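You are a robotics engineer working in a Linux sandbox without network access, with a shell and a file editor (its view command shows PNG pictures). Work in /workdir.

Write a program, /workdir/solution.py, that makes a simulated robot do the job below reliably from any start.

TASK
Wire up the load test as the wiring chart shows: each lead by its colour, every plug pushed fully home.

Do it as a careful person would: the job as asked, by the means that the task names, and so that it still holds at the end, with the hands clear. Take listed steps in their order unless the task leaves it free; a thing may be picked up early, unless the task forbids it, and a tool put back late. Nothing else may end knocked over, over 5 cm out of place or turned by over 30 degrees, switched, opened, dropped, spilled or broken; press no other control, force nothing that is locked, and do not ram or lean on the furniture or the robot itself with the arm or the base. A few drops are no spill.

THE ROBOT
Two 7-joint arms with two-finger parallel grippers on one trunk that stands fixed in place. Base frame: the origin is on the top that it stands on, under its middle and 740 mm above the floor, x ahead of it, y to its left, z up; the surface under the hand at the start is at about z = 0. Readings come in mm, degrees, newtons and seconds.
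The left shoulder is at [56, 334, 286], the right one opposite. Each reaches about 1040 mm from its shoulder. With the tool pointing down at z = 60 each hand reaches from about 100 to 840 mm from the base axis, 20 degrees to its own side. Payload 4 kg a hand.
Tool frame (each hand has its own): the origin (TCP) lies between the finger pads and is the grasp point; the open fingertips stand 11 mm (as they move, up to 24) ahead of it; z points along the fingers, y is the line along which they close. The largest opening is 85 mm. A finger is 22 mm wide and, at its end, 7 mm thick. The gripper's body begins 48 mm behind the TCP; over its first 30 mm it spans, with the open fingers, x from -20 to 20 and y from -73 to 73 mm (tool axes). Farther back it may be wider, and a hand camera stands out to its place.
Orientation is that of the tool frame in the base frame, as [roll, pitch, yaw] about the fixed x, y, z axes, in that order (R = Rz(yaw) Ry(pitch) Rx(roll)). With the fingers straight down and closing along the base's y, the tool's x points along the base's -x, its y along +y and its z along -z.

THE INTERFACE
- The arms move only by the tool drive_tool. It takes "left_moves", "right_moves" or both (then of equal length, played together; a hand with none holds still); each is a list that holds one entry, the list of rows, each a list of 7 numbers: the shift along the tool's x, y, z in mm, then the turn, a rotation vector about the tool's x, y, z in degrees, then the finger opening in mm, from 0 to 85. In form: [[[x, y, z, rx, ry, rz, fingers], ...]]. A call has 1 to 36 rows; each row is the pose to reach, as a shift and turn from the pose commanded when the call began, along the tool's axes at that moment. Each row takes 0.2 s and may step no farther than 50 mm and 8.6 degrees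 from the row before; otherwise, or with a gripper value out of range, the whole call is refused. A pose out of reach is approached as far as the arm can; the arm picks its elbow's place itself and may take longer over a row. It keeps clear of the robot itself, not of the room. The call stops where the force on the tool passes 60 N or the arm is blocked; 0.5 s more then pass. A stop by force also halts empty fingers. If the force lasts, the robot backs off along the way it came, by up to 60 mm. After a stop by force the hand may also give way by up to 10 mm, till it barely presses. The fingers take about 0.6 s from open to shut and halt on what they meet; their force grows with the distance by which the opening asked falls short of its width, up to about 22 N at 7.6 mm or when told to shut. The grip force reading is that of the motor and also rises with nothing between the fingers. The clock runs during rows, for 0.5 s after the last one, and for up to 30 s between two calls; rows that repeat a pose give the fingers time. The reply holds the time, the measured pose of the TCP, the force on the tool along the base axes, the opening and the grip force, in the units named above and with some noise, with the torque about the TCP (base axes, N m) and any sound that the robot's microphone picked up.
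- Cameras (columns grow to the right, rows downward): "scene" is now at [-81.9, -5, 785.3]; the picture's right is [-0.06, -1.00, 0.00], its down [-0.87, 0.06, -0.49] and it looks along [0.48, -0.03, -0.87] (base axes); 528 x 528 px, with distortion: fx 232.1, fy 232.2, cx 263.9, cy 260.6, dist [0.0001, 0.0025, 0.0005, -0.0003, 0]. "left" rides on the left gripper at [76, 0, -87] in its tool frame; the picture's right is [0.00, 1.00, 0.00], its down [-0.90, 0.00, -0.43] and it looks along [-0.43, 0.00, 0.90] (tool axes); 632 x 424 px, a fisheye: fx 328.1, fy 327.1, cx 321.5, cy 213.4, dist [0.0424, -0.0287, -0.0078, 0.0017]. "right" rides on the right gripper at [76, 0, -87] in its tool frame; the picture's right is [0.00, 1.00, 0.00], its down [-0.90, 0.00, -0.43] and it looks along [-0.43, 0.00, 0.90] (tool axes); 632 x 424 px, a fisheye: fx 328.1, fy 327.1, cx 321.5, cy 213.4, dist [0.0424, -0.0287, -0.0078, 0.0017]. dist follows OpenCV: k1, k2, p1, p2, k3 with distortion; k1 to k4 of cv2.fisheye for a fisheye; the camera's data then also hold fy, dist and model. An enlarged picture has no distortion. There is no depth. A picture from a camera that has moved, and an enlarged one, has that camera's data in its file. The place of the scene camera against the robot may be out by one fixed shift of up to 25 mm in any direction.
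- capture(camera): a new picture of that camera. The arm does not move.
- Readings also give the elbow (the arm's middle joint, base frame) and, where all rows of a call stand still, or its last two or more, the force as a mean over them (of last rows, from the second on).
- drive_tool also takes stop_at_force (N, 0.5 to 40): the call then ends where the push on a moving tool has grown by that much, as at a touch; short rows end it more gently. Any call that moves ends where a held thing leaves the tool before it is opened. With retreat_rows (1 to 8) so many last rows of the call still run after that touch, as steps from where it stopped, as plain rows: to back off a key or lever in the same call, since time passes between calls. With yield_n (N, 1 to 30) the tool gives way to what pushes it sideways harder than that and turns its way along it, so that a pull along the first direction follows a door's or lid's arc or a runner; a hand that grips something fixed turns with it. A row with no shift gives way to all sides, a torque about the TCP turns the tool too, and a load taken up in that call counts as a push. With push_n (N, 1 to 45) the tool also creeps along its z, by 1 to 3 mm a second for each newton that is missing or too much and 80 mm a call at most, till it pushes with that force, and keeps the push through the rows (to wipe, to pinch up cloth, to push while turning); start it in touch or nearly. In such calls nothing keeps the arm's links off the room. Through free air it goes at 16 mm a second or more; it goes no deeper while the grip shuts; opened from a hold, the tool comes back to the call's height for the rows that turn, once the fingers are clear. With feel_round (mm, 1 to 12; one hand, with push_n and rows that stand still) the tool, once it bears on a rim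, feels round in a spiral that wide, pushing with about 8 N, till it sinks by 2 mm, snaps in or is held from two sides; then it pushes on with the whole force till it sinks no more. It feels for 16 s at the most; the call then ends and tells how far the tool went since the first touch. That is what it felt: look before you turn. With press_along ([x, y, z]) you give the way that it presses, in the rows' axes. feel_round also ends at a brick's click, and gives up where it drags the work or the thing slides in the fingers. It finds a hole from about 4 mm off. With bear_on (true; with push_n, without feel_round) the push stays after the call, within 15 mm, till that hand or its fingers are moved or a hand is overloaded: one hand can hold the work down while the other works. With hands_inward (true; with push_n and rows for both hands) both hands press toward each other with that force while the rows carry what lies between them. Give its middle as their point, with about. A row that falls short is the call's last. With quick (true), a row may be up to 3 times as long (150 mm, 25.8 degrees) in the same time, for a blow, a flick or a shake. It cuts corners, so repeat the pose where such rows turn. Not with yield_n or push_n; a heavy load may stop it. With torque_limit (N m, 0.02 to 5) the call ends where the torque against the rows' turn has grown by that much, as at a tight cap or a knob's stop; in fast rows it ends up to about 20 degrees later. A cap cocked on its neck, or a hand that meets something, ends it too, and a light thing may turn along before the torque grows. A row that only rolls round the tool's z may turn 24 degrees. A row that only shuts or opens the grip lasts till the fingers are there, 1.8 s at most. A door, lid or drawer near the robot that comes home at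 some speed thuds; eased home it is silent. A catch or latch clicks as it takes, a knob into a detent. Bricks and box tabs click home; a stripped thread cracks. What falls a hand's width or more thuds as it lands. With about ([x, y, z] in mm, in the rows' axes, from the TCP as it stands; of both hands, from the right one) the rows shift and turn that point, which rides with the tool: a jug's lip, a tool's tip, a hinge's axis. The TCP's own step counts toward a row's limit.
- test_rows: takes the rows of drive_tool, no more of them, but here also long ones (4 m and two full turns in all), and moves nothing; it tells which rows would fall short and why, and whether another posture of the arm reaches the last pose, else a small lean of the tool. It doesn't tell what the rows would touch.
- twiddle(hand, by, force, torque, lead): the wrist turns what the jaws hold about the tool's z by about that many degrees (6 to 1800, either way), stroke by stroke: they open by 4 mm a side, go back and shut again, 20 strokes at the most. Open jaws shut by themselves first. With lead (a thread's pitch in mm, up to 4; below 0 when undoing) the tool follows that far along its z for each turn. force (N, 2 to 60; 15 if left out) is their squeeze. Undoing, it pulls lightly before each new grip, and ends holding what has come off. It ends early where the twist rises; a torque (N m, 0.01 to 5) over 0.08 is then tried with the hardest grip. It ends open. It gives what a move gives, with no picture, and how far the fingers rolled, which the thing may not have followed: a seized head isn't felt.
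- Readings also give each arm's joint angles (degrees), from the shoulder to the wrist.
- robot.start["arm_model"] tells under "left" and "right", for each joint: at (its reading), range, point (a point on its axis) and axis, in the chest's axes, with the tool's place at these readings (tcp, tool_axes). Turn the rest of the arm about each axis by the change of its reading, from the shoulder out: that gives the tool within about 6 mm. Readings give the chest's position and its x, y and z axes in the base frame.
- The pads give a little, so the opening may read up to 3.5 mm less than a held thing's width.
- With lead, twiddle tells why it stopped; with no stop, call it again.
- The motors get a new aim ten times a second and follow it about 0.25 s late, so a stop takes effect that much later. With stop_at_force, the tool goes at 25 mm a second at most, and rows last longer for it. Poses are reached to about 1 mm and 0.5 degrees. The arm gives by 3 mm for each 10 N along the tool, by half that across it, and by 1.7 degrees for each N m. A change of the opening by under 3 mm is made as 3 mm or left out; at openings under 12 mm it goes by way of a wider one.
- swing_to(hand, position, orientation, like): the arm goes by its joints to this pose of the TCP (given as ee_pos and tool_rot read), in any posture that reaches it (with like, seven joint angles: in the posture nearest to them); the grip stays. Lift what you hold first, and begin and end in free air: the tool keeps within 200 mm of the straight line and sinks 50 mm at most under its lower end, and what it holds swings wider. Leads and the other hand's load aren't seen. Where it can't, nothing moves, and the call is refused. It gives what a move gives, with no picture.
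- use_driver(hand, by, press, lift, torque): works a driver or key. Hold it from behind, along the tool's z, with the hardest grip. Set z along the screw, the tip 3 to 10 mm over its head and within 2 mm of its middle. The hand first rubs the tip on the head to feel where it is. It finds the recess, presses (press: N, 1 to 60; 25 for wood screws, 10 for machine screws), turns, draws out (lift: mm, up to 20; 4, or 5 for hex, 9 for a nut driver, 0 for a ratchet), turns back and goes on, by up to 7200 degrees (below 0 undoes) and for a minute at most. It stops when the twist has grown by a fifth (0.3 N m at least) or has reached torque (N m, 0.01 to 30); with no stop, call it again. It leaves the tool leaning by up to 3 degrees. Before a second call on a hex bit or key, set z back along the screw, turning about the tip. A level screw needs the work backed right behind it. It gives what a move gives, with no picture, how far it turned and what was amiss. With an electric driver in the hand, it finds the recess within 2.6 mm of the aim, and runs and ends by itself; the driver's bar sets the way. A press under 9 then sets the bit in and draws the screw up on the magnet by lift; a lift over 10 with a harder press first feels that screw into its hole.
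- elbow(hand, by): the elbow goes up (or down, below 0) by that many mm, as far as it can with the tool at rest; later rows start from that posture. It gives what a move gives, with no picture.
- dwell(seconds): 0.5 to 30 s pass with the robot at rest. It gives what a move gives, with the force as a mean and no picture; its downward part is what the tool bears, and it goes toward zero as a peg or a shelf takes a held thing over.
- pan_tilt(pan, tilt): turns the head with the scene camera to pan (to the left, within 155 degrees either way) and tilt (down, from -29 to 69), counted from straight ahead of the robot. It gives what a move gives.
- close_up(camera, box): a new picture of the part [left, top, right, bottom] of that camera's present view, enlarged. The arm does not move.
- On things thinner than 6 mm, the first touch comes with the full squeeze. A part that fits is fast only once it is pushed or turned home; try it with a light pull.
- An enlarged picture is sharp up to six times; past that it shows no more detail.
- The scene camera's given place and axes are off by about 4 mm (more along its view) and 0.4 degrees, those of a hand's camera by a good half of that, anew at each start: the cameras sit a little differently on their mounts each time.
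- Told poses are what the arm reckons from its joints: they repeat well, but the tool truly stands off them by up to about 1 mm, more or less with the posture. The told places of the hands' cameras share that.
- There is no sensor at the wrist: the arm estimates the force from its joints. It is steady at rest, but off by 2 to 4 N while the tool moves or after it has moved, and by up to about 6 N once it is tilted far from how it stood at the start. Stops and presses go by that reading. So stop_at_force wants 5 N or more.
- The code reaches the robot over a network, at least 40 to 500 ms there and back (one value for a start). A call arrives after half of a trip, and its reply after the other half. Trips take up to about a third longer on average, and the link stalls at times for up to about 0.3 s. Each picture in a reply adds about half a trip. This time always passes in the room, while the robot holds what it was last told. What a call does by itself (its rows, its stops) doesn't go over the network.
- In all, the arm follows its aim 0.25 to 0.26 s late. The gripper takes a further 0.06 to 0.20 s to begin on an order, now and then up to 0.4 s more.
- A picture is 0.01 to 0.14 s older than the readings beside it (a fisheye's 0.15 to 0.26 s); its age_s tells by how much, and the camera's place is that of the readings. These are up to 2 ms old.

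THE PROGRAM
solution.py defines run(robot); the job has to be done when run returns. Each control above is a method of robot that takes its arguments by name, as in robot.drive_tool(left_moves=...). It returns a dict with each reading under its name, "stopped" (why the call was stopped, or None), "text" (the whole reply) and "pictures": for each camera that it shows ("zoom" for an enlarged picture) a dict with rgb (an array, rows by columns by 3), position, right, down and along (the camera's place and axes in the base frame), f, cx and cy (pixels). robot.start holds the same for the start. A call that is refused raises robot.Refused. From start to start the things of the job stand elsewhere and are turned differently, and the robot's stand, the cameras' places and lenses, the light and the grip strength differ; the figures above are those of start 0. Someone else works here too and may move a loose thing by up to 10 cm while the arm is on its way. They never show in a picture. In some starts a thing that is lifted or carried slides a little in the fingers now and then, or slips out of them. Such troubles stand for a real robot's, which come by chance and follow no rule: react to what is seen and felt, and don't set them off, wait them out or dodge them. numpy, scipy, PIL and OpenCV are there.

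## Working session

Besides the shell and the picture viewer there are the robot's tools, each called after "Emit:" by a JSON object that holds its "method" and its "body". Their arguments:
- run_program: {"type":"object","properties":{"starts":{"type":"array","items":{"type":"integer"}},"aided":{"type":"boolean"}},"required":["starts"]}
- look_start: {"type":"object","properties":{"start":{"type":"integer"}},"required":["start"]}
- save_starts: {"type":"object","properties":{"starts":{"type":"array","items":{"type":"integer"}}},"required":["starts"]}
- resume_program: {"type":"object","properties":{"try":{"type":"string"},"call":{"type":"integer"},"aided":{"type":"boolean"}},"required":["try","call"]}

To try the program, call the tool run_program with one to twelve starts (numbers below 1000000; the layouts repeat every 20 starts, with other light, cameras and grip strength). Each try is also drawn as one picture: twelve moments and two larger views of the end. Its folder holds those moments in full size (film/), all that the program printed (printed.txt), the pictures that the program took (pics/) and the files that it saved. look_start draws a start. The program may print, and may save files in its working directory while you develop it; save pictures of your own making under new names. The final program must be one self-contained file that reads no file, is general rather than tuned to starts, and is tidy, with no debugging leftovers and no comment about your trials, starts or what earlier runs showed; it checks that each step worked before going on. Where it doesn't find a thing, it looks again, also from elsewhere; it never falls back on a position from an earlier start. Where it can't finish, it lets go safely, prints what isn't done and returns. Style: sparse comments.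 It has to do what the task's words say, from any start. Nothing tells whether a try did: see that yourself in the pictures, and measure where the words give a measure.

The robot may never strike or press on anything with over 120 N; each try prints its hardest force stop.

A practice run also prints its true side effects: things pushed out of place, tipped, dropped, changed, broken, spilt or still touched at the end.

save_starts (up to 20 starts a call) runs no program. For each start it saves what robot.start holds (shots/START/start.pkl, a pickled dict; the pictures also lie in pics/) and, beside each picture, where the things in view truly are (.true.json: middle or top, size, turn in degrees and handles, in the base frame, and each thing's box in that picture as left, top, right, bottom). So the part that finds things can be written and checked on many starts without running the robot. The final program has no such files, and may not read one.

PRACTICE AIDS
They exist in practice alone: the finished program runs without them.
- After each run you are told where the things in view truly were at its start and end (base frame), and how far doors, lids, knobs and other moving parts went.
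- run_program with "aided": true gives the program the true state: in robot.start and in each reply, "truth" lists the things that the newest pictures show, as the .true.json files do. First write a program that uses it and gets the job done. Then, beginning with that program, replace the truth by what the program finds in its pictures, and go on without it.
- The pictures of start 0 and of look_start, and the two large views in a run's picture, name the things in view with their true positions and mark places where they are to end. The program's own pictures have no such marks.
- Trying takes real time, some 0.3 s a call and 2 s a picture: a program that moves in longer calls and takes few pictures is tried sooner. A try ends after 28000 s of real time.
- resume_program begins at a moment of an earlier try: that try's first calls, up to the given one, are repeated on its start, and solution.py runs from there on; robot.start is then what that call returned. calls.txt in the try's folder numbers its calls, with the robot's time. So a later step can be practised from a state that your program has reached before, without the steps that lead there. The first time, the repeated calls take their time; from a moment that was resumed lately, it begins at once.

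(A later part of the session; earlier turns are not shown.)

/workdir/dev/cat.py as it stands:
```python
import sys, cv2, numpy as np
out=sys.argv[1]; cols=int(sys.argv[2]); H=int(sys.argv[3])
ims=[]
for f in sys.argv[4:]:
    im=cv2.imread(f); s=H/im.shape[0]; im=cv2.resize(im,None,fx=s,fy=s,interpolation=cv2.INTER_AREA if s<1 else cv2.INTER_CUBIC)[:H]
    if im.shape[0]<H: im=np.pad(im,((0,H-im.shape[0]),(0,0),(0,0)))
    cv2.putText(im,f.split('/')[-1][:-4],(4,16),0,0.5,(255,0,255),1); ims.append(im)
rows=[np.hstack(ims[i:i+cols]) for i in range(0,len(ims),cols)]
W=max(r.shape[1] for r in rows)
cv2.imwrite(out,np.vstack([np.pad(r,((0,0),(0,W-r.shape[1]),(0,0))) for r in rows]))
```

View /workdir/dev/v.png

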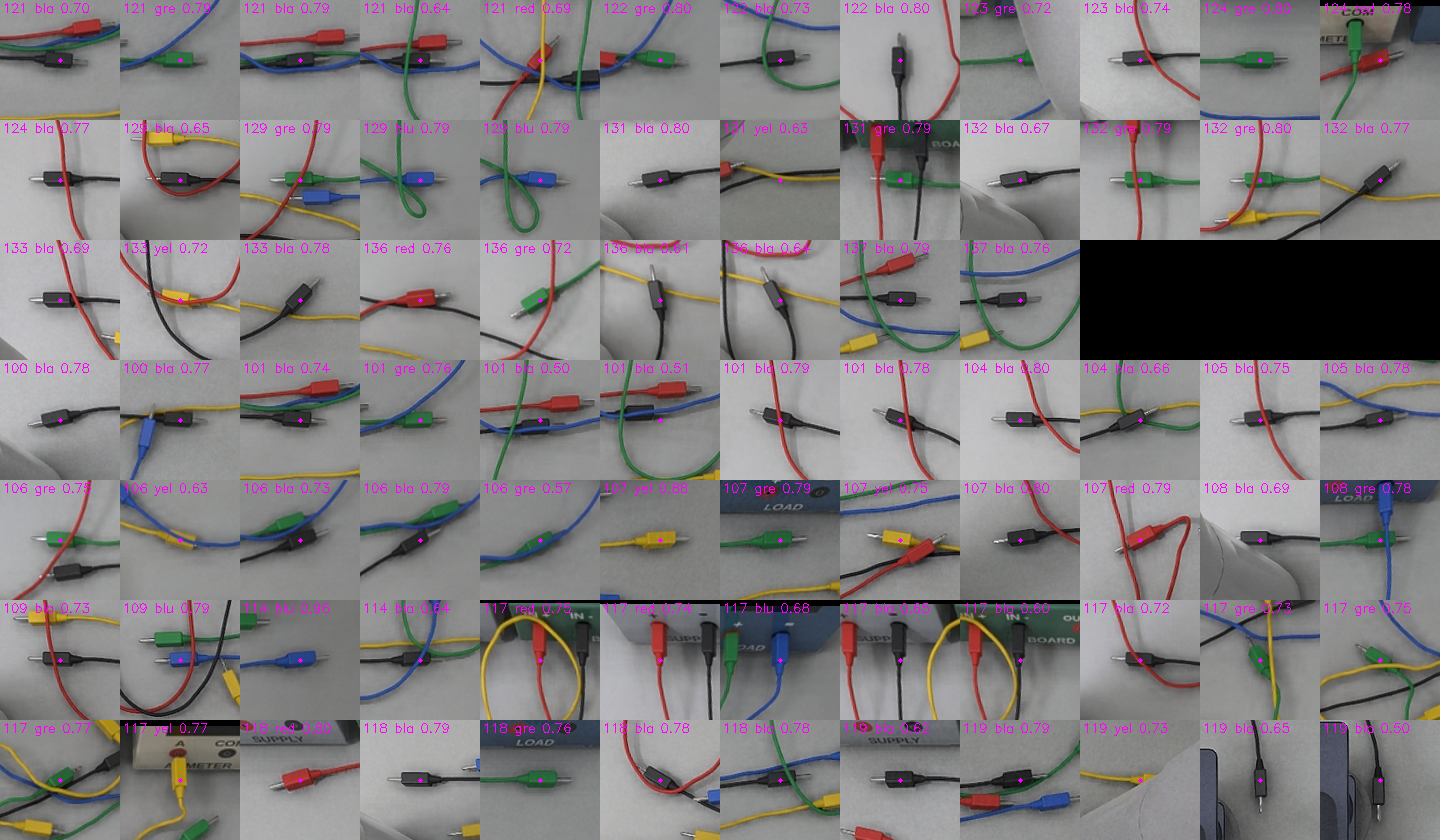

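Emit:
{"method": "run_program", "body": {"starts": [140,141,146,148,150,151,152,154,155,156,157,159], "aided": true}}

```text
start 140: the program ran to its end; ended at 642 s after 265 calls; force stops 0; side effects: none; picture: runs/023_start140/film.png
truly, at the start (base frame, mm): red test lead middle [301.0, 82.0, 3.0]; red plug middle [312.0, 297.0, 6.0], turned 144.0 degrees; red plug middle [299.0, -133.0, 6.0], turned -93.0 degrees; black test lead middle [175.0, 86.0, 3.0]; black plug middle [143.0, 297.0, 6.0], turned -158.0 degrees; black plug middle [229.0, -122.0, 6.0], turned -49.0 degrees; yellow test lead middle [161.0, -71.0, 2.0]; yellow plug middle [119.0, 139.0, 6.0], turned -148.0 degrees; yellow plug middle [207.0, -279.0, 6.0], turned -84.0 degrees; green test lead middle [310.0, 12.0, 2.0]; green plug middle [326.0, 226.0, 6.0], turned 62.0 degrees; green plug middle [292.0, -201.0, 6.0], turned -161.0 degrees; blue test lead middle [207.0, 27.0, 3.0]; blue plug middle [264.0, 233.0, 6.0], turned 45.0 degrees; blue plug middle [143.0, -178.0, 6.0], turned -108.0 degrees; bench supply middle [423.0, 285.0, 58.0], turned -90.0 degrees
truly, at the end (base frame, mm): red test lead middle [262.0, 205.0, 20.0]; red plug middle [358.0, 310.0, 36.0], turned 63.0 degrees; red plug middle [358.0, 175.0, 36.0], turned 157.0 degrees; black test lead middle [245.0, 196.0, 16.0]; black plug middle [358.0, 133.0, 36.0], turned -69.0 degrees; black plug middle [357.0, 262.0, 36.0], turned -108.0 degrees; yellow test lead middle [247.0, 22.0, 17.0]; yellow plug middle [358.0, -53.0, 36.0], turned 90.0 degrees; yellow plug middle [358.0, 73.0, 36.0], turned 112.0 degrees; green test lead middle [246.0, -161.0, 15.0]; green plug middle [358.0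, -101.0, 36.0], turned 101.0 degrees; green plug middle [357.0, -211.0, 36.0], turned 90.0 degrees; blue test lead middle [279.0, -116.0, 11.0]; blue plug middle [358.0, 31.0, 36.0], turned -95.0 degrees; blue plug middle [358.0, -259.0, 36.0], turned -133.0 degrees; bench supply middle [424.0, 285.0, 58.0], turned -90.0 degrees
All ten plugs are home.

start 141: the program ran to its end; ended at 762 s after 313 calls; force stops 0; side effects: none; picture: runs/023_start141/film.png
truly, at the start (base frame, mm): red test lead middle [336.0, 74.0, 2.0]; red plug middle [338.0, 289.0, 6.0], turned 75.0 degrees; red plug middle [333.0, -141.0, 6.0], turned 49.0 degrees; black test lead middle [245.0, 101.0, 2.0]; black plug middle [262.0, 315.0, 6.0], turned 120.0 degrees; black plug middle [232.0, -114.0, 6.0], turned 64.0 degrees; yellow test lead middle [165.0, 15.0, 2.0]; yellow plug middle [148.0, 229.0, 6.0], turned 144.0 degrees; yellow plug middle [183.0, -199.0, 6.0], turned 122.0 degrees; green test lead middle [302.0, 3.0, 3.0]; green plug middle [315.0, 218.0, 6.0], turned 77.0 degrees; green plug middle [298.0, -211.0, 6.0], turned 85.0 degrees; blue test lead middle [301.0, -82.0, 2.0]; blue plug middle [259.0, 128.0, 6.0], turned -94.0 degrees; blue plug middle [338.0, -294.0, 6.0], turned -41.0 degrees; dummy load middle [423.0, -235.0, 55.0], turned -90.0 degrees
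truly, at the end (base frame, mm): red test lead middle [248.0, 248.0, 15.0]; red plug middle [358.0, 175.0, 36.0], turned -42.0 degrees; red plug middle [357.0, 310.0, 36.0], turned 86.0 degrees; black test lead middle [245.0, 186.0, 19.0]; black plug middle [358.0, 133.0, 36.0], turned 90.0 degrees; black plug middle [357.0, 262.0, 36.0], turned 101.0 degrees; yellow test lead middle [246.0, 12.0, 16.0]; yellow plug middle [358.0, 73.0, 36.0], turned -82.0 degrees; yellow plug middle [358.0, -53.0, 36.0], turned -131.0 degrees; green test lead middle [244.0, -165.0, 39.0]; green plug middle [358.0, -211.0, 36.0], turned 32.0 degrees; green plug middle [358.0, -101.0, 36.0], turned 90.0 degrees; blue test lead middle [276.0, -118.0, 14.0]; blue plug middle [358.0, -259.0, 36.0], turned 18.0 degrees; blue plug middle [358.0, 31.0, 36.0], turned 93.0 degrees; bench supply middle [423.0, 285.0, 58.0], turned -90.0 degrees
All ten plugs are home.

start 146: the program ran to its end; ended at 761 s after 300 calls; force stops 0; side effects: none; picture: runs/023_start146/film.png
truly, at the start (base frame, mm): red test lead middle [291.0, 73.0, 2.0]; red plug middle [287.0, 288.0, 6.0], turned 88.0 degrees; red plug middle [297.0, -142.0, 6.0], turned 80.0 degrees; black test lead middle [254.0, -54.0, 2.0]; black plug middle [222.0, 158.0, 6.0], turned 119.0 degrees; black plug middle [285.0, -267.0, 6.0], turned 88.0 degrees; yellow test lead middle [156.0, 42.0, 2.0]; yellow plug middle [195.0, 254.0, 6.0], turned 129.0 degrees; yellow plug middle [118.0, -169.0, 6.0], turned 107.0 degrees; green test lead middle [326.0, -51.0, 2.0]; green plug middle [331.0, 164.0, 6.0], turned 49.0 degrees; green plug middle [322.0, -266.0, 6.0], turned 89.0 degrees; blue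 test lead middle [281.0, -144.0, 2.0]; blue plug middle [242.0, 68.0, 6.0], turned 111.0 degrees; blue plug middle [326.0, -354.0, 6.0], turned 94.0 degrees; dummy load middle [423.0, -285.0, 55.0], turned -90.0 degrees
truly, at the end (base frame, mm): red test lead middle [251.0, 174.0, 14.0]; red plug middle [357.0, 260.0, 36.0], turned -16.0 degrees; red plug middle [358.0, 125.0, 36.0], turned 109.0 degrees; black test lead middle [246.0, 154.0, 15.0]; black plug middle [358.0, 83.0, 36.0], turned -25.0 degrees; black plug middle [357.0, 212.0, 36.0], turned -29.0 degrees; yellow test lead middle [246.0, -40.0, 21.0]; yellow plug middle [358.0, 23.0, 36.0], turned -70.0 degrees; yellow plug middle [358.0, -103.0, 36.0], turned -90.0 degrees; green test lead middle [247.0, -198.0, 22.0]; green plug middle [357.0, -262.0, 36.0], turned 84.0 degrees; green plug middle [358.0, -151.0, 36.0], turned 163.0 degrees; blue test lead middle [274.0, -169.0, 20.0]; blue plug middle [358.0, -19.0, 36.0], turned 74.0 degrees; blue plug middle [357.0, -310.0, 36.0], turned -93.0 degrees; dummy load middle [424.0, -285.0, 55.0], turned -90.0 degrees
All ten plugs are home.

start 148: the program ran to its end; ended at 671 s after 288 calls; force stops 0; side effects: none; picture: runs/023_start148/film.png
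truly, at the start (base frame, mm): red test lead middle [235.0, 158.0, 3.0]; red plug middle [223.0, 373.0, 6.0], turned 60.0 degrees; red plug middle [244.0, -57.0, 6.0], turned -81.0 degrees; black test lead middle [126.0, 115.0, 3.0]; black plug middle [125.0, 330.0, 6.0], turned 154.0 degrees; black plug middle [140.0, -99.0, 6.0], turned -54.0 degrees; yellow test lead middle [121.0, -25.0, 2.0]; yellow plug middle [145.0, 188.0, 6.0], turned 133.0 degrees; yellow plug middle [93.0, -238.0, 6.0], turned -162.0 degrees; green test lead middle [268.0, -1.0, 2.0]; green plug middle [259.0, 213.0, 6.0], turned 66.0 degrees; green plug middle [281.0, -216.0, 6.0], turned 94.0 degrees; blue test lead middle [239.0, 80.0, 2.0]; blue plug middle [258.0, 292.0, 6.0], turned -69.0 degrees; blue plug middle [223.0, -134.0, 6.0], turned -67.0 degrees; bench supply middle [373.0, 335.0, 58.0], turned -90.0 degrees
truly, at the end (base frame, mm): red test lead middle [208.0, 316.0, 21.0]; red plug middle [308.0, 360.0, 36.0], turned 89.0 degrees; red plug middle [308.0, 225.0, 36.0], turned 130.0 degrees; black test lead middle [195.0, 254.0, 16.0]; black plug middle [308.0, 183.0, 36.0], turned 133.0 degrees; black plug middle [307.0, 312.0, 36.0], turned 72.0 degrees; yellow test lead middle [196.0, 67.0, 15.0]; yellow plug middle [308.0, 123.0, 36.0], turned 89.0 degrees; yellow plug middle [308.0, -3.0, 36.0], turned -79.0 degrees; green test lead middle [195.0, -103.0, 26.0]; green plug middle [307.0, -161.0, 36.0], turned -62.0 degrees; green plug middle [308.0, -51.0, 36.0], turned 60.0 degrees; blue test lead middle [226.0, -67.0, 15.0]; blue plug middle [308.0, 81.0, 36.0], turned 61.0 degrees; blue plug middle [308.0, -209.0, 36.0], turned 90.0 degrees; bench supply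 middle [374.0, 335.0, 58.0], turned -90.0 degrees
All ten plugs are home.

start 150: the program ran to its end; ended at 633 s after 279 calls; force stops 0; side effects: none; picture: runs/023_start150/film.png
truly, at the start (base frame, mm): red test lead middle [287.0, 81.0, 2.0]; red plug middle [303.0, 295.0, 6.0], turned 71.0 degrees; red plug middle [272.0, -133.0, 6.0], turned 45.0 degrees; black test lead middle [214.0, 83.0, 2.0]; black plug middle [261.0, 293.0, 6.0], turned 104.0 degrees; black plug middle [167.0, -127.0, 6.0], turned 65.0 degrees; yellow test lead middle [156.0, -19.0, 2.0]; yellow plug middle [173.0, 195.0, 6.0], turned 136.0 degrees; yellow plug middle [139.0, -233.0, 6.0], turned 114.0 degrees; green test lead middle [324.0, -45.0, 2.0]; green plug middle [318.0, 169.0, 6.0], turned 52.0 degrees; green plug middle [331.0, -260.0, 6.0], turned 92.0 degrees; blue test lead middle [235.0, -19.0, 2.0]; blue plug middle [257.0, 194.0, 6.0], turned 78.0 degrees; blue plug middle [230.0, -234.0, 6.0], turned 68.0 degrees; dummy load middle [423.0, -235.0, 55.0], turned -90.0 degrees
truly, at the end (base frame, mm): red test lead middle [247.0, 232.0, 17.0]; red plug middle [358.0, 310.0, 36.0], turned -11.0 degrees; red plug middle [358.0, 175.0, 36.0], turned -90.0 degrees; black test lead middle [245.0, 205.0, 17.0]; black plug middle [358.0, 133.0, 36.0], turned -123.0 degrees; black plug middle [357.0, 262.0, 36.0], turned 120.0 degrees; yellow test lead middle [247.0, 19.0, 15.0]; yellow plug middle [358.0, 73.0, 36.0], turned 59.0 degrees; yellow plug middle [358.0, -53.0, 36.0], turned -115.0 degrees; green test lead middle [245.0, -163.0, 17.0]; green plug middle [358.0, -211.0, 36.0], turned 67.0 degrees; green plug middle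 [358.0, -101.0, 36.0], turned 90.0 degrees; blue test lead middle [275.0, -113.0, 14.0]; blue plug middle [358.0, -259.0, 36.0], turned 52.0 degrees; blue plug middle [358.0, 31.0, 36.0], turned 107.0 degrees; bench supply middle [424.0, 285.0, 58.0], turned -90.0 degrees
All ten plugs are home.

start 151: the program ran to its end; ended at 667 s after 282 calls; force stops 0; side effects: none; picture: runs/023_start151/film.png
truly, at the start (base frame, mm): red test lead middle [243.0, 134.0, 2.0]; red plug middle [211.0, 342.0, 6.0], turned 14.0 degrees; red plug middle [289.0, -69.0, 6.0], turned 11.0 degrees; black test lead middle [180.0, 55.0, 2.0]; black plug middle [142.0, 266.0, 6.0], turned 123.0 degrees; black plug middle [218.0, -157.0, 6.0], turned 56.0 degrees; yellow test lead middle [193.0, -86.0, 3.0]; yellow plug middle [208.0, 127.0, 6.0], turned -105.0 degrees; yellow plug middle [206.0, -300.0, 6.0], turned 106.0 degrees; green test lead middle [314.0, -27.0, 2.0]; green plug middle [340.0, 186.0, 6.0], turned 42.0 degrees; green plug middle [290.0, -241.0, 6.0], turned 82.0 degrees; blue test lead middle [273.0, 15.0, 3.0]; blue plug middle [258.0, 225.0, 6.0], turned 145.0 degrees; blue plug middle [256.0, -198.0, 6.0], turned 154.0 degrees; bench ammeter middle [423.0, -77.0, 50.0], turned -90.0 degrees
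truly, at the end (base frame, mm): red test lead middle [248.0, 245.0, 14.0]; red plug middle [358.0, 175.0, 36.0], turned -21.0 degrees; red plug middle [358.0, 309.0, 36.0], turned -110.0 degrees; black test lead middle [247.0, 211.0, 16.0]; black plug middle [358.0, 133.0, 36.0], turned 35.0 degrees; black plug middle [358.0, 261.0, 36.0], turned -90.0 degrees; yellow test lead middle [246.0, 11.0, 18.0]; yellow plug middle [358.0, 73.0, 36.0], turned 80.0 degrees; yellow plug middle [358.0, -53.0, 36.0], turned 164.0 degrees; green test lead middle [247.0, -151.0, 14.0]; green plug middle [358.0, -101.0, 36.0], turned 55.0 degrees; green plug middle [358.0, -222.0, 36.0], turned 90.0 degrees; blue test lead middle [278.0, -114.0, 28.0]; blue plug middle [358.0, 31.0, 36.0], turned 47.0 degrees; blue plug middle [358.0, -270.0, 36.0], turned -107.0 degrees; bench supply middle [424.0, 285.0, 58.0], turned -90.0 degrees
All ten plugs are home.

start 152: the program ran to its end; ended at 675 s after 293 calls; force stops 0; side effects: none; picture: runs/023_start152/film.png
truly, at the start (base frame, mm): red test lead middle [324.0, 133.0, 2.0]; red plug middle [308.0, 347.0, 6.0], turned 69.0 degrees; red plug middle [339.0, -81.0, 6.0], turned 39.0 degrees; black test lead middle [177.0, 106.0, 2.0]; black plug middle [134.0, 316.0, 6.0], turned -140.0 degrees; black plug middle [213.0, -104.0, 6.0], turned -79.0 degrees; yellow test lead middle [183.0, -17.0, 3.0]; yellow plug middle [188.0, 198.0, 6.0], turned -92.0 degrees; yellow plug middle [176.0, -232.0, 6.0], turned 112.0 degrees; green test lead middle [319.0, -35.0, 2.0]; green plug middle [315.0, 180.0, 6.0], turned 25.0 degrees; green plug middle [324.0, -250.0, 6.0], turned 89.0 degrees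; blue test lead middle [251.0, 64.0, 2.0]; blue plug middle [251.0, 279.0, 6.0], turned 114.0 degrees; blue plug middle [251.0, -151.0, 6.0], turned 56.0 degrees; dummy load middle [423.0, -235.0, 55.0], turned -90.0 degrees
truly, at the end (base frame, mm): red test lead middle [247.0, 237.0, 13.0]; red plug middle [357.0, 310.0, 36.0], turned 52.0 degrees; red plug middle [358.0, 175.0, 36.0], turned -125.0 degrees; black test lead middle [245.0, 197.0, 17.0]; black plug middle [358.0, 133.0, 36.0], turned 72.0 degrees; black plug middle [357.0, 262.0, 36.0], turned 88.0 degrees; yellow test lead middle [246.0, 11.0, 15.0]; yellow plug middle [358.0, 73.0, 36.0], turned 33.0 degrees; yellow plug middle [358.0, -53.0, 36.0], turned 164.0 degrees; green test lead middle [245.0, -161.0, 15.0]; green plug middle [358.0, -101.0, 36.0], turned -13.0 degrees; green plug middle [357.0, -211.0, 36.0], turned -161.0 degrees; blue test lead middle [276.0, -116.0, 14.0]; blue plug middle [358.0, 31.0, 36.0], turned -81.0 degrees; blue plug middle [358.0, -259.0, 36.0], turned -154.0 degrees; bench supply middle [423.0, 285.0, 58.0], turned -90.0 degrees
All ten plugs are home.

start 154: the program ran to its end; ended at 637 s after 281 calls; force stops 0; side effects: none; picture: runs/023_start154/film.png
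truly, at the start (base frame, mm): red test lead middle [292.0, -21.0, 3.0]; red plug middle [316.0, 192.0, 6.0], turned 127.0 degrees; red plug middle [255.0, -233.0, 6.0], turned -103.0 degrees; black test lead middle [178.0, -3.0, 2.0]; black plug middle [183.0, 212.0, 6.0], turned 149.0 degrees; black plug middle [173.0, -217.0, 6.0], turned 57.0 degrees; yellow test lead middle [181.0, -127.0, 3.0]; yellow plug middle [161.0, 86.0, 6.0], turned 147.0 degrees; yellow plug middle [200.0, -341.0, 6.0], turned -5.0 degrees; green test lead middle [336.0, -135.0, 2.0]; green plug middle [339.0, 80.0, 6.0], turned 49.0 degrees; green plug middle [334.0, -350.0, 6.0], turned 89.0 degrees; blue test lead middle [274.0, -196.0, 2.0]; blue plug middle [256.0, 16.0, 6.0], turned -129.0 degrees; blue plug middle [296.0, -409.0, 6.0], turned -132.0 degrees; bench supply middle [423.0, 185.0, 58.0], turned -90.0 degrees
truly, at the end (base frame, mm): red test lead middle [247.0, 130.0, 16.0]; red plug middle [358.0, 75.0, 36.0], turned 57.0 degrees; red plug middle [358.0, 209.0, 36.0], turned 90.0 degrees; black test lead middle [246.0, 92.0, 16.0]; black plug middle [358.0, 33.0, 36.0], turned 29.0 degrees; black plug middle [357.0, 162.0, 36.0], turned -168.0 degrees; yellow test lead middle [245.0, -95.0, 17.0]; yellow plug middle [358.0, -153.0, 36.0], turned 51.0 degrees; yellow plug middle [358.0, -27.0, 36.0], turned 90.0 degrees; green test lead middle [247.0, -241.0, 14.0]; green plug middle [357.0, -312.0, 36.0], turned 75.0 degrees; green plug middle [358.0, -201.0, 36.0], turned 131.0 degrees; blue test lead middle [272.0, -213.0, 21.0]; blue plug middle [358.0, -360.0, 36.0], turned 90.0 degrees; blue plug middle [358.0, -69.0, 36.0], turned 97.0 degrees; dummy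 load middle [424.0, -335.0, 55.0], turned -90.0 degrees
All ten plugs are home.

start 155: the program ran to its end; ended at 721 s after 280 calls; force stops 0; side effects: none; picture: runs/023_start155/film.png
truly, at the start (base frame, mm): red test lead middle [242.0, 121.0, 2.0]; red plug middle [255.0, 335.0, 6.0], turned 72.0 degrees; red plug middle [230.0, -94.0, 6.0], turned 46.0 degrees; black test lead middle [186.0, 157.0, 2.0]; black plug middle [207.0, 371.0, 6.0], turned 109.0 degrees; black plug middle [164.0, -57.0, 6.0], turned 69.0 degrees; yellow test lead middle [141.0, -48.0, 3.0]; yellow plug middle [96.0, 162.0, 6.0], turned -76.0 degrees; yellow plug middle [179.0, -260.0, 6.0], turned 131.0 degrees; green test lead middle [252.0, 37.0, 2.0]; green plug middle [263.0, 251.0, 6.0], turned 47.0 degrees; green plug middle [241.0, -178.0, 6.0], turned 87.0 degrees; blue test lead middle [123.0, 140.0, 2.0]; blue plug middle [162.0, 351.0, 6.0], turned -88.0 degrees; blue plug middle [83.0, -71.0, 6.0], turned -59.0 degrees; bench ammeter middle [373.0, -27.0, 50.0], turned -90.0 degrees
truly, at the end (base frame, mm): red test lead middle [198.0, 284.0, 16.0]; red plug middle [308.0, 225.0, 36.0], turned -21.0 degrees; red plug middle [308.0, 360.0, 36.0], turned -92.0 degrees; black test lead middle [197.0, 242.0, 15.0]; black plug middle [307.0, 312.0, 36.0], turned 67.0 degrees; black plug middle [308.0, 183.0, 36.0], turned 116.0 degrees; yellow test lead middle [198.0, 72.0, 14.0]; yellow plug middle [308.0, -3.0, 36.0], turned 1.0 degrees; yellow plug middle [308.0, 123.0, 36.0], turned -91.0 degrees; green test lead middle [197.0, -114.0, 14.0]; green plug middle [308.0, -51.0, 36.0], turned 48.0 degrees; green plug middle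 [308.0, -161.0, 36.0], turned 91.0 degrees; blue test lead middle [223.0, -70.0, 21.0]; blue plug middle [308.0, -209.0, 36.0], turned 90.0 degrees; blue plug middle [308.0, 81.0, 36.0], turned 90.0 degrees; bench supply middle [374.0, 335.0, 58.0], turned -90.0 degrees
All ten plugs are home.

start 156: the program ran to its end; ended at 655 s after 258 calls; force stops 0; side effects: none; picture: runs/023_start156/film.png
truly, at the start (base frame, mm): red test lead middle [291.0, 160.0, 2.0]; red plug middle [329.0, 371.0, 6.0], turned 68.0 degrees; red plug middle [266.0, -54.0, 6.0], turned 68.0 degrees; black test lead middle [175.0, 130.0, 2.0]; black plug middle [228.0, 339.0, 6.0], turned 112.0 degrees; black plug middle [121.0, -78.0, 6.0], turned 60.0 degrees; yellow test lead middle [124.0, 121.0, 2.0]; yellow plug middle [178.0, 329.0, 6.0], turned 125.0 degrees; yellow plug middle [69.0, -87.0, 6.0], turned 103.0 degrees; green test lead middle [295.0, 57.0, 3.0]; green plug middle [245.0, 261.0, 6.0], turned -50.0 degrees; green plug middle [300.0, -157.0, 6.0], turned 104.0 degrees; blue test lead middle [248.0, 23.0, 2.0]; blue plug middle [236.0, 237.0, 6.0], turned 117.0 degrees; blue plug middle [259.0, -192.0, 6.0], turned 55.0 degrees; bench supply middle [423.0, 335.0, 58.0], turned -90.0 degrees
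truly, at the end (base frame, mm): red test lead middle [248.0, 287.0, 20.0]; red plug middle [358.0, 225.0, 36.0], turned -82.0 degrees; red plug middle [358.0, 360.0, 36.0], turned -90.0 degrees; black test lead middle [247.0, 255.0, 15.0]; black plug middle [357.0, 312.0, 36.0], turned -73.0 degrees; black plug middle [358.0, 183.0, 36.0], turned -90.0 degrees; yellow test lead middle [247.0, 55.0, 15.0]; yellow plug middle [358.0, -3.0, 36.0], turned -13.0 degrees; yellow plug middle [358.0, 124.0, 36.0], turned -161.0 degrees; green test lead middle [246.0, -113.0, 15.0]; green plug middle [358.0, -51.0, 36.0], turned 83.0 degrees; green plug middle [358.0, -161.0, 36.0], turned 91.0 degrees; blue test lead middle [275.0, -64.0, 15.0]; blue plug middle [358.0, -209.0, 36.0], turned -19.0 degrees; blue plug middle [358.0, 81.0, 36.0], turned 102.0 degrees; bench supply middle [423.0, 335.0, 58.0], turned -90.0 degrees
All ten plugs are home.

start 157: the program ran to its end; ended at 953 s after 362 calls; force stops 0; side effects: none; picture: runs/023_start157/film.png
truly, at the start (base frame, mm): red test lead middle [253.0, 11.0, 2.0]; red plug middle [251.0, 226.0, 6.0], turned 76.0 degrees; red plug middle [254.0, -204.0, 6.0], turned 49.0 degrees; black test lead middle [166.0, 18.0, 3.0]; black plug middle [154.0, 232.0, 6.0], turned 133.0 degrees; black plug middle [177.0, -197.0, 6.0], turned -72.0 degrees; yellow test lead middle [71.0, 47.0, 2.0]; yellow plug middle [9.0, 253.0, 6.0], turned 157.0 degrees; yellow plug middle [133.0, -159.0, 6.0], turned 134.0 degrees; green test lead middle [269.0, -115.0, 2.0]; green plug middle [278.0, 100.0, 6.0], turned 47.0 degrees; green plug middle [260.0, -330.0, 6.0], turned 88.0 degrees; blue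 test lead middle [174.0, -93.0, 2.0]; blue plug middle [197.0, 119.0, 6.0], turned 177.0 degrees; blue plug middle [135.0, -303.0, 6.0], turned 21.0 degrees; dummy load middle [373.0, -285.0, 55.0], turned -90.0 degrees
truly, at the end (base frame, mm): red test lead middle [240.0, 127.0, 28.0]; red plug middle [307.0, 120.0, 36.0], turned 87.0 degrees; red plug middle [306.0, 257.0, 36.0], turned -90.0 degrees; black test lead middle [201.0, 145.0, 13.0]; black plug middle [307.0, 210.0, 36.0], turned 118.0 degrees; black plug middle [308.0, 78.0, 36.0], turned 89.0 degrees; yellow test lead middle [204.0, -7.0, 22.0]; yellow plug middle [308.0, -103.0, 36.0], turned 90.0 degrees; yellow plug middle [308.0, 18.0, 36.0], turned 123.0 degrees; green test lead middle [198.0, -192.0, 16.0]; green plug middle [308.0, -261.0, 36.0], turned 84.0 degrees; green plug middle [308.0, -151.0, 36.0], turned 90.0 degrees; blue test lead middle [221.0, -171.0, 14.0]; blue plug middle [307.0, -24.0, 36.0], turned -82.0 degrees; blue plug middle [308.0, -309.0, 36.0], turned -111.0 degrees
All ten plugs are home.

start 159: the program ran to its end; ended at 669 s after 267 calls; force stops 0; side effects: none; picture: runs/023_start159/film.png
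truly, at the start (base frame, mm): red test lead middle [285.0, 2.0, 2.0]; red plug middle [277.0, 217.0, 6.0], turned 77.0 degrees; red plug middle [293.0, -213.0, 6.0], turned 51.0 degrees; black test lead middle [337.0, -30.0, 2.0]; black plug middle [334.0, 184.0, 6.0], turned 131.0 degrees; black plug middle [339.0, -246.0, 6.0], turned 48.0 degrees; yellow test lead middle [156.0, -160.0, 2.0]; yellow plug middle [180.0, 54.0, 6.0], turned 132.0 degrees; yellow plug middle [134.0, -374.0, 6.0], turned 109.0 degrees; green test lead middle [327.0, -123.0, 2.0]; green plug middle [322.0, 92.0, 6.0], turned 25.0 degrees; green plug middle [334.0, -338.0, 6.0], turned 116.0 degrees; blue test lead middle [218.0, -70.0, 2.0]; blue plug middle [189.0, 144.0, 6.0], turned 121.0 degrees; blue plug middle [245.0, -283.0, 6.0], turned 62.0 degrees; dummy load middle [423.0, -335.0, 55.0], turned -90.0 degrees
truly, at the end (base frame, mm): red test lead middle [248.0, 129.0, 18.0]; red plug middle [358.0, 75.0, 36.0], turned 53.0 degrees; red plug middle [357.0, 210.0, 36.0], turned 90.0 degrees; black test lead middle [246.0, 98.0, 15.0]; black plug middle [357.0, 162.0, 36.0], turned -35.0 degrees; black plug middle [356.0, 33.0, 35.0], turned 40.0 degrees; yellow test lead middle [336.0, -47.0, 33.0]; yellow plug middle [358.0, -153.0, 36.0], turned 101.0 degrees; yellow plug middle [358.0, -26.0, 36.0], turned -122.0 degrees; green test lead middle [247.0, -247.0, 15.0]; green plug middle [358.0, -311.0, 36.0], turned 89.0 degrees; green plug middle [358.0, -201.0, 36.0], turned 90.0 degrees; blue test lead middle [273.0, -212.0, 19.0]; blue plug middle [358.0, -359.0, 36.0], turned -89.0 degrees; blue plug middle [358.0, -69.0, 36.0], turned 130.0 degrees; dummy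 load middle [424.0, -335.0, 55.0], turned -90.0 degrees
All ten plugs are home.
```

```bash
cd /workdir; python3 dev/brief.py runs/023_* | sed -E 's/ (sup|boa|amm|loa)\([^)]*\)//g' | grep -v "t[0-9] 24+$" | cut -c1-190
```

```text
== 023_start140
078 r bla(229,-120,-66) [0 11 2.5 0.5]>1H t4 24:0 28+
real 933.7
== 023_start141

026 SWEEP left red [338 -93 26 0 30 0] 253
130 r bla(262,314,84) [-20 24 2.5 0.5]>1H ly5/0.00/0.10 FAILED
167 r bla(164,76,-42) [0 11 2.5 0.5]>3 ly6 t3 24:3 28+
191 r red(265,-144,-90) [0 11 2.5 4.2]>0H slide90 hidden FAILED
200 SWEEP right red [333 207 26 0 30 0] 248
211 r red(280,269,60) [-40 11 6 0.5]>0H c3.5 hidden FAILED
real 1102.5
== 023_start146

026 SWEEP right green [336 119 26 0 30 0] 251
062 l blu(172,-96,48) [0 11 2.5 0.5]>5 t4 24:-1 28+
131 l bla(222,156,96) [0 11 2.5 0.5]>1H not FAILED
233 r bla(221,158,96) [-40 17 2.5 0.5]>3H slide90 c4.7 hidden FAILED
242 r bla(275,-255,-78) [-10 24 6 4.2]>1H c3.3 hidden FAILED
real 1071.8
== 023_start148
049 l blu(162,52,48) [20 11 2.5 0.5]>5 t4 24:-2 28+
097 HAUL right red [99 122 24 -40 0 0] [167 180 38 0 0 0] g2.4
130 SWEEP right green [281 162 26 0 30 0] 196
164 HAUL left green [85 -80 24 110 0 0] [177 -120 38 0 0 0] g2.9
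real 1036.6
== 023_start150

026 SWEEP right green [326 124 26 0 30 0] 241
037 r red(298,282,54) [0 11 2.5 0.5]>0H t5 24:-2 28+
063 r red(165,93,-60) [0 11 2.5 0.5]>2 ly3 t4 24:2 28+
111 l blu(146,-127,-42) [20 17 2.5 0.5]>9 ly4 h(-2,-1,-11)/1.1 t4 24:-2 28+
136 l gre(254,164,78) [0 11 2.5 0.5]>8H t16 f7 24:3 28+
208 l yel(163,-82,-30) [20 11 2.5 0.5]>6 ly3 t14 f5 24:-0 28+
real 964.2
== 023_start151

026 SEAT load [353 352] -0
151 r red(164,112,-66) [0 17 2.5 0.5]>2 ly5 t2 24:2 28+
221 r bla(169,260,78) [-10 17 2.5 0.5]>1H ly5/0.01/0.23 FAILED
real 992.4
== 023_start152
098 r red(88,119,-72) [0 11 2.5 0.5]>2 t4 24:-1 28+
122 SWEEP right green [322 135 26 0 30 0] 237
133 SWEEP left green [325 -178 26 0 30 0] 240
real 975.3
== 023_start154

026 SWEEP right green [343 37 26 0 30 0] 258
082 l blu(245,15,90) [0 11 2.5 0.5]>5H ly-3/0.09/0.32 FAILED
120 l blu(164,-144,-6) [0 11 2.5 0.5]>9 ly4 h(-1,-1,-12)/1.1 t5 24:-2 28+
real 972.5
== 023_start155
026 r bla(208,368,84) [-20 11 2.5 0.5]>1H t12 18+
096 r red(204,65,-60) [0 11 2.5 0.5]>2 t5 24:-2 28+
222 HAUL right blue [106 72 24 -110 0 0] [110 8 38 -45 0 0] g3.0
233 r blu(114,221,36) [10 11 2.5 0.5]>9H t16 f7 24+
real 989.0
== 023_start156
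095 r bla(162,114,-48) [0 11 2.5 0.5]>3 t17 f8 24+
118 r red(269,-50,-96) [0 11 2.5 0.5]>0H t16 f8 24+
142 r red(203,136,-60) [0 11 2.5 0.5]>2 t16 f7 24+
real 952.1
== 023_start157
026 r red(254,-203,-90) [20 24 2.5 0.5]>0H ly10 h(-1,-0,-10)/1.0 t8 24:2 28+
057 r red(191,26,-36) [0 11 2.5 4.2]>2 ly3 t0 24:-4 28+
105 l blu(162,-149,-6) [0 11 2.5 0.5]>9 ly3 t6 24:2 28+
174 SWEEP left green [265 -208 26 0 30 0] 180
185 l gre(272,80,66) [-30 17 2.5 4.2]>8H c3.1 t5 24:4 28+
233 r bla(160,205,-270) [20 11 2.5 0.5]>1H ly-14 g2.7 FAILED
251 HAUL right black [168 180 24 280 0 0] [178 80 38 180 0 0] g2.3
262 SEAT board [283 293 306 316] 13 inspect
276 r bla(282,86,-12) [30 11 6 0.5]>1H c3.2 ly4 t3 24:7 28+
302 r bla(172,48,-78) [0 11 2.5 0.5]>3 slide90 hidden FAILED
311 r bla(172,49,-78) [-20 17 2.5 0.5]>3 slide90 c3.2 hidden FAILED
320 r bla(175,41,-72) [0 24 2.5 0.5]>3 slide90 c5.2 hidden FAILED
329 HAUL right black [140 101 24 -30 0 0] [98 170 38 0 0 0] g2.1
real 1307.0
== 023_start159

026 SWEEP right green [329 43 26 0 30 0] 244
060 l gre(156,-95,54) [0 11 2.5 4.2]>7 g12.4 ly4 t11 18+
242 r bla(182,-37,-18) [-30 11 2.5 0.5]>3 ly6 t5 24:4 28+
real 990.7
```

```bash
cd /workdir; r=runs/023_start159; awk '$1>=242' $r/log.txt | grep -v "regret\|unit" | cut -c1-200 | head -30; awk '$1>=255' $r/moves.txt | sed -E 's/ q\[[^]]*\] el\[[^]]*\]//' | cut -c1-200; ls $r/film $r/pics | tail -22 | tr '\n' ' '
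```

```text
242 plugs ((bla [182.1 -37.4] 342.0 0.82))
242 steps ((connect -6.9) (connect -5.6))
242 PLAN right (black [182.1 -37.4 6.0] -18.0 0.82) (-30 11 2.5 0.50) 3 0 None slide 0 1.1
245 closely [-4.1 3.0 0.00] -4.3 0.94
245    err [-1.2 -0.55 0.00] pitch 0 0
249 gripped [0.39 -0.07 0.24 0.12 0.00 0.20] 11.9
250 lying 6.0 0.00 1.0
250    err [0.83 -1.3 0.00] pitch 0 1
253 hold [-0.33 -0.70 0.54] 0.89
253    err [0.38 0.04 -1.9] pitch 6 5
255 ring 3 [-0.00 0.50 -1.0] 1.2
258 pushed 11 False 5.1
259 pushed 24 False 4.2
261 pushed 28 True 3.0
267 plugs ()
267 steps ()
267 real 990.7
256 646 drive r [317.7 32.2 55.6] F[-2.2 -0.60 -0.10] g11.9  
257 647 drive r [319.3 32.2 56.0] F[-2.1 -0.60 -0.80] g11.9  
258 651 drive r [339.0 32.6 55.5] F[-2.4 -0.80 -0.60] g11.9 {'stop_at_force': 11} ["stopped in row 15 (right hand): the force on the tool changed by as much as was asked; the commanded pose now lies o
259 654 drive r [340.8 32.2 56.1] F[-2.8 -0.20 -0.10] g11.9 {'stop_at_force': 24} ["stopped in row 10 (right hand): the force on the tool changed by as much as was asked; the commanded pose now lies o
260 659 drive r [343.1 32.4 55.4] F[-27.7 -5.4 4.9] g11.9 {'push_n': 28} ['heard: snap']
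261 660 drive r [342.0 32.7 54.7] F[-4.1 -0.90 -2.9] g11.9 {'push_n': 4} 
262 662 drive r [342.8 32.6 56.3] F[-1.4 -0.70 -1.4] g24.0  
263 664 drive r [333.1 33.4 200.1] F[-1.2 0.00 -0.70] g24.0  
264 668 swing r [419.8 -395.3 492.2] F[-1.7 -0.30 -0.80] g24.0  
269_zoom.json 269_zoom.png 277_zoom.json 277_zoom.png 278_zoom.json 278_zoom.png 279_zoom.json 279_zoom.png 283_zoom.json 283_zoom.png 288_zoom.json 288_zoom.png 291_zoom.json 291_zoom.png 293_zoom.json 293_zoom.png 304_zoom.json 304_zoom.png 305_zoom.json 305_zoom.png 306_zoom.json 306_zoom.png 
```

```bash
cd /workdir; r=runs/023_start159; ls $r/film | tr '\n' ' '; python3 - <<'EOF'
import cv2,numpy as np,json
r='runs/023_start159'
a=cv2.imread(r+'/pics/304_zoom.png'); b=cv2.imread(r+'/pics/306_zoom.png'); print(a.shape,b.shape)
H=a.shape[0]
cv2.imwrite('dev/v.png',cv2.resize(np.hstack([a,cv2.resize(b,(H,H))]),None,fx=1.2,fy=1.2,interpolation=cv2.INTER_CUBIC))
EOF
```

```text
00_0s.png 01_22s.png 02_48s.png 03_82s.png 04_133s.png 05_178s.png 06_213s.png 07_290s.png 08_378s.png 09_471s.png 10_553s.png 11_669s.png (528, 528, 3) (528, 528, 3)
```

View /workdir/dev/v.png

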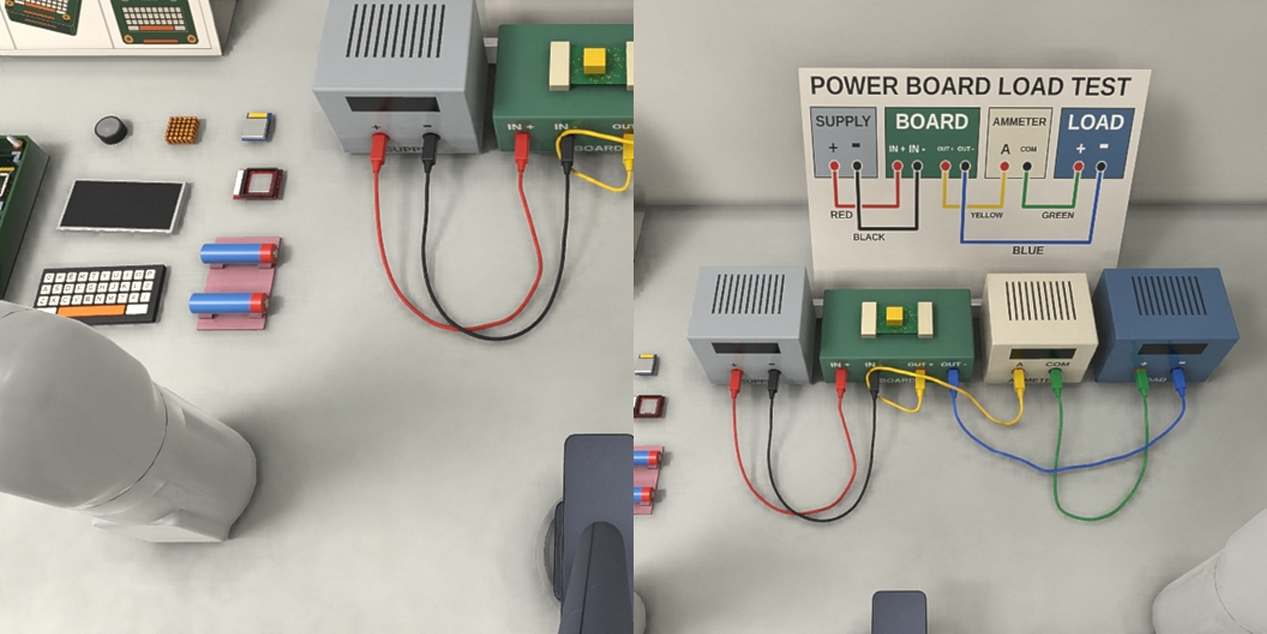

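```bash
cd /workdir; r=runs/023_start159; python3 dev/brief.py $r | cut -c1-120; ls $r/t*.jpg | xargs -n1 basename| tr '\n' ' '; grep -n "^25[3-6] " $r/calls.txt | head -3; python3 dev/cat.py dev/v.png 2 400 $r/t173.jpg $r/t196.jpg $r/t219.jpg $r/pics/293_zoom.png
```

```text
== 023_start159

026 SWEEP right green [329 43 26 0 30 0] 244
037 l gre(250,83,90) [0 11 2.5 4.2]>8H t4 24+
060 l gre(156,-95,54) [0 11 2.5 4.2]>7 g12.4 ly4 t11 18+
083 l blu(246,-283,-78) [20 17 2.5 0.5]>5H t5 24+
107 l blu(70,-178,-78) [0 11 2.5 0.5]>9 t4 24+
129 r red(274,209,66) [-10 11 2.5 0.5]>2H t6 24+
152 r red(144,157,42) [0 11 2.5 0.5]>0 g12.4 t6 24+
174 l yel(179,48,84) [0 11 2.5 0.5]>6H t4 24+
197 l yel(172,39,42) [10 11 2.5 0.5]>4 t6 24+
219 r bla(322,159,48) [-10 17 2.5 0.5]>1H ly5 t5 24+
242 r bla(182,-37,-18) [-30 11 2.5 0.5]>3 ly6 t5 24:4 28+
real 990.7
t026.jpg t037.jpg t060.jpg t083.jpg t107.jpg t129.jpg t152.jpg t174.jpg t197.jpg t219.jpg t242.jpg t267.jpg 253:253 641.8 s close_up
254:254 643.9 s drive_tool
255:255 644.3 s close_up[ WARN:0@0.015] global loadsave.cpp:275 findDecoder imread_('runs/023_start159/t173.jpg'): can't open/read file: check file path/integrity
Traceback (most recent call last):
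  File "/workdir/dev/cat.py", line 5, in <module>
    im=cv2.imread(f); s=H/im.shape[0]; im=cv2.resize(im,None,fx=s,fy=s,interpolation=cv2.INTER_AREA if s<1 else cv2.INTER_CUBIC)[:H]
                          ^^^^^^^^
AttributeError: 'NoneType' object has no attribute 'shape'
```

```bash
cd /workdir; r=runs/023_start159; python3 dev/cat.py dev/v.png 2 380 $r/t174.jpg $r/t197.jpg $r/t219.jpg $r/t242.jpg $r/pics/291_zoom.png $r/pics/293_zoom.png
```

```text
(no output)
```

View /workdir/dev/v.png

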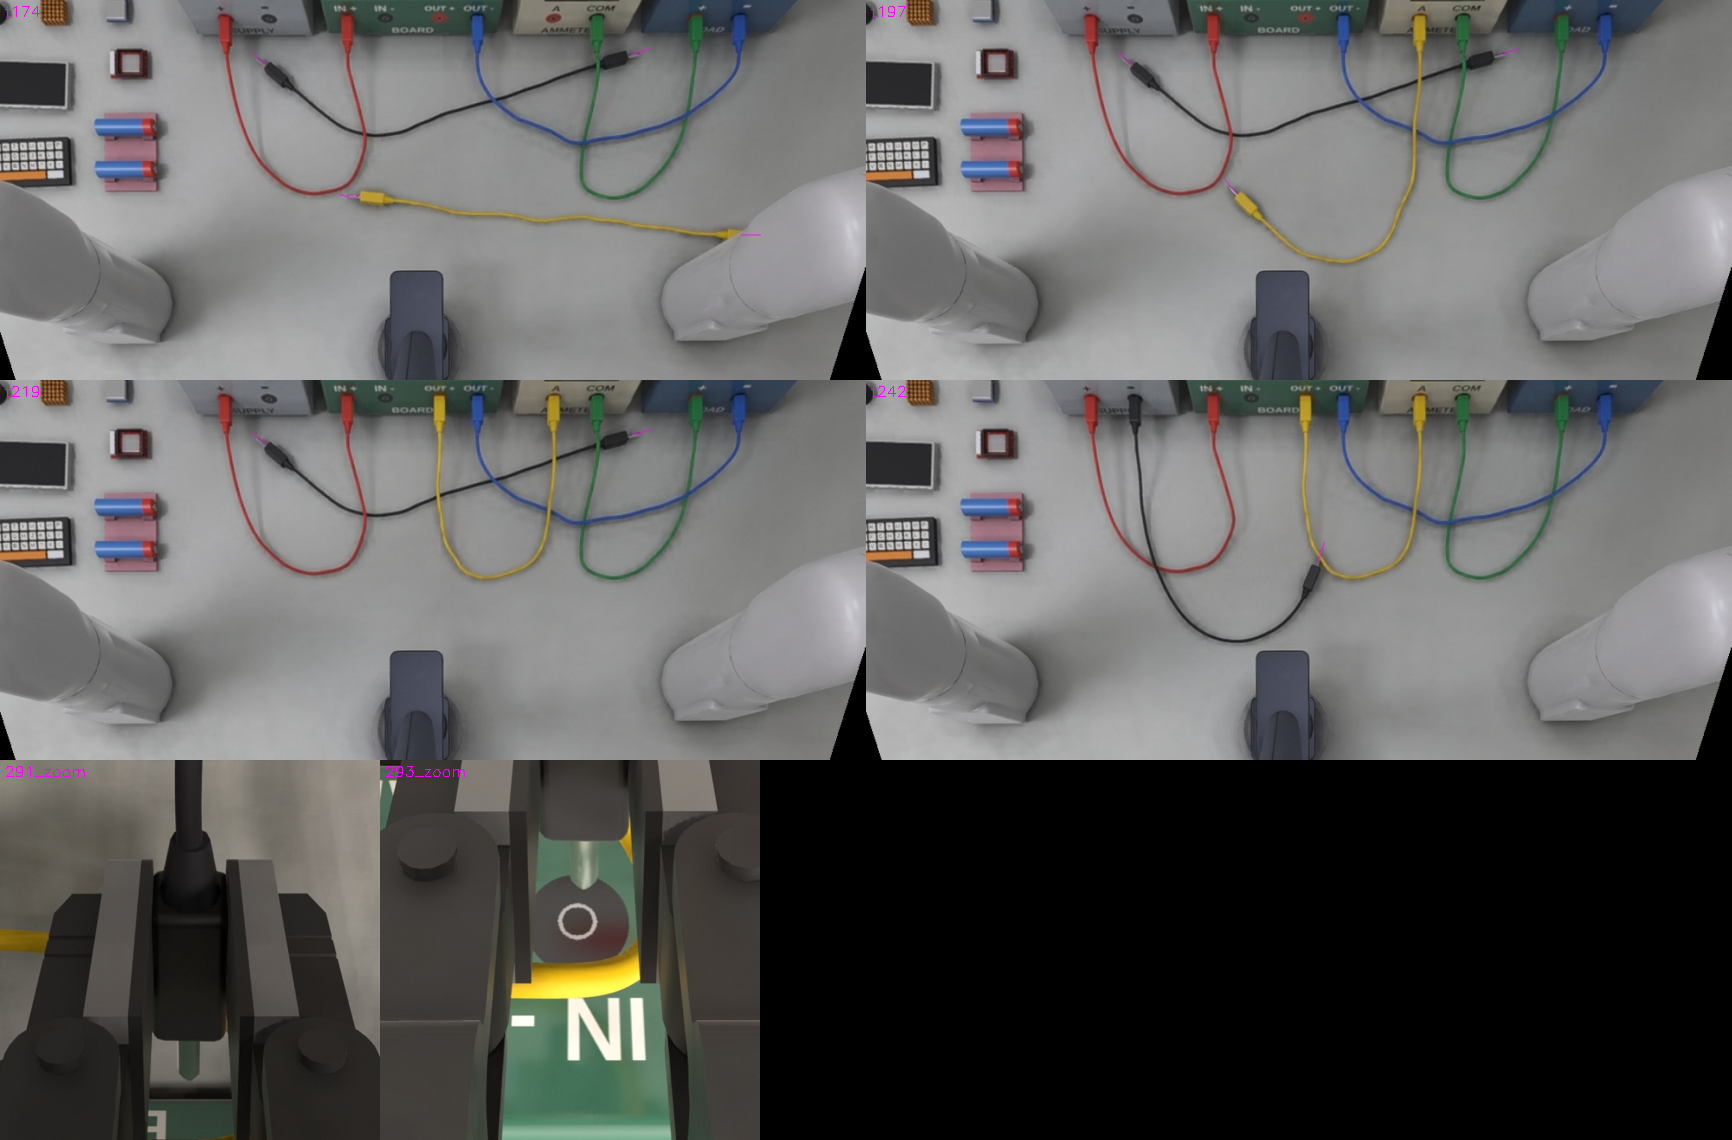

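```bash
cd /workdir; r=runs/023_start159; python3 dev/cat.py dev/v.png 3 520 $r/o245.jpg $r/o250.jpg $r/o253.jpg
```

```text
(no output)
```

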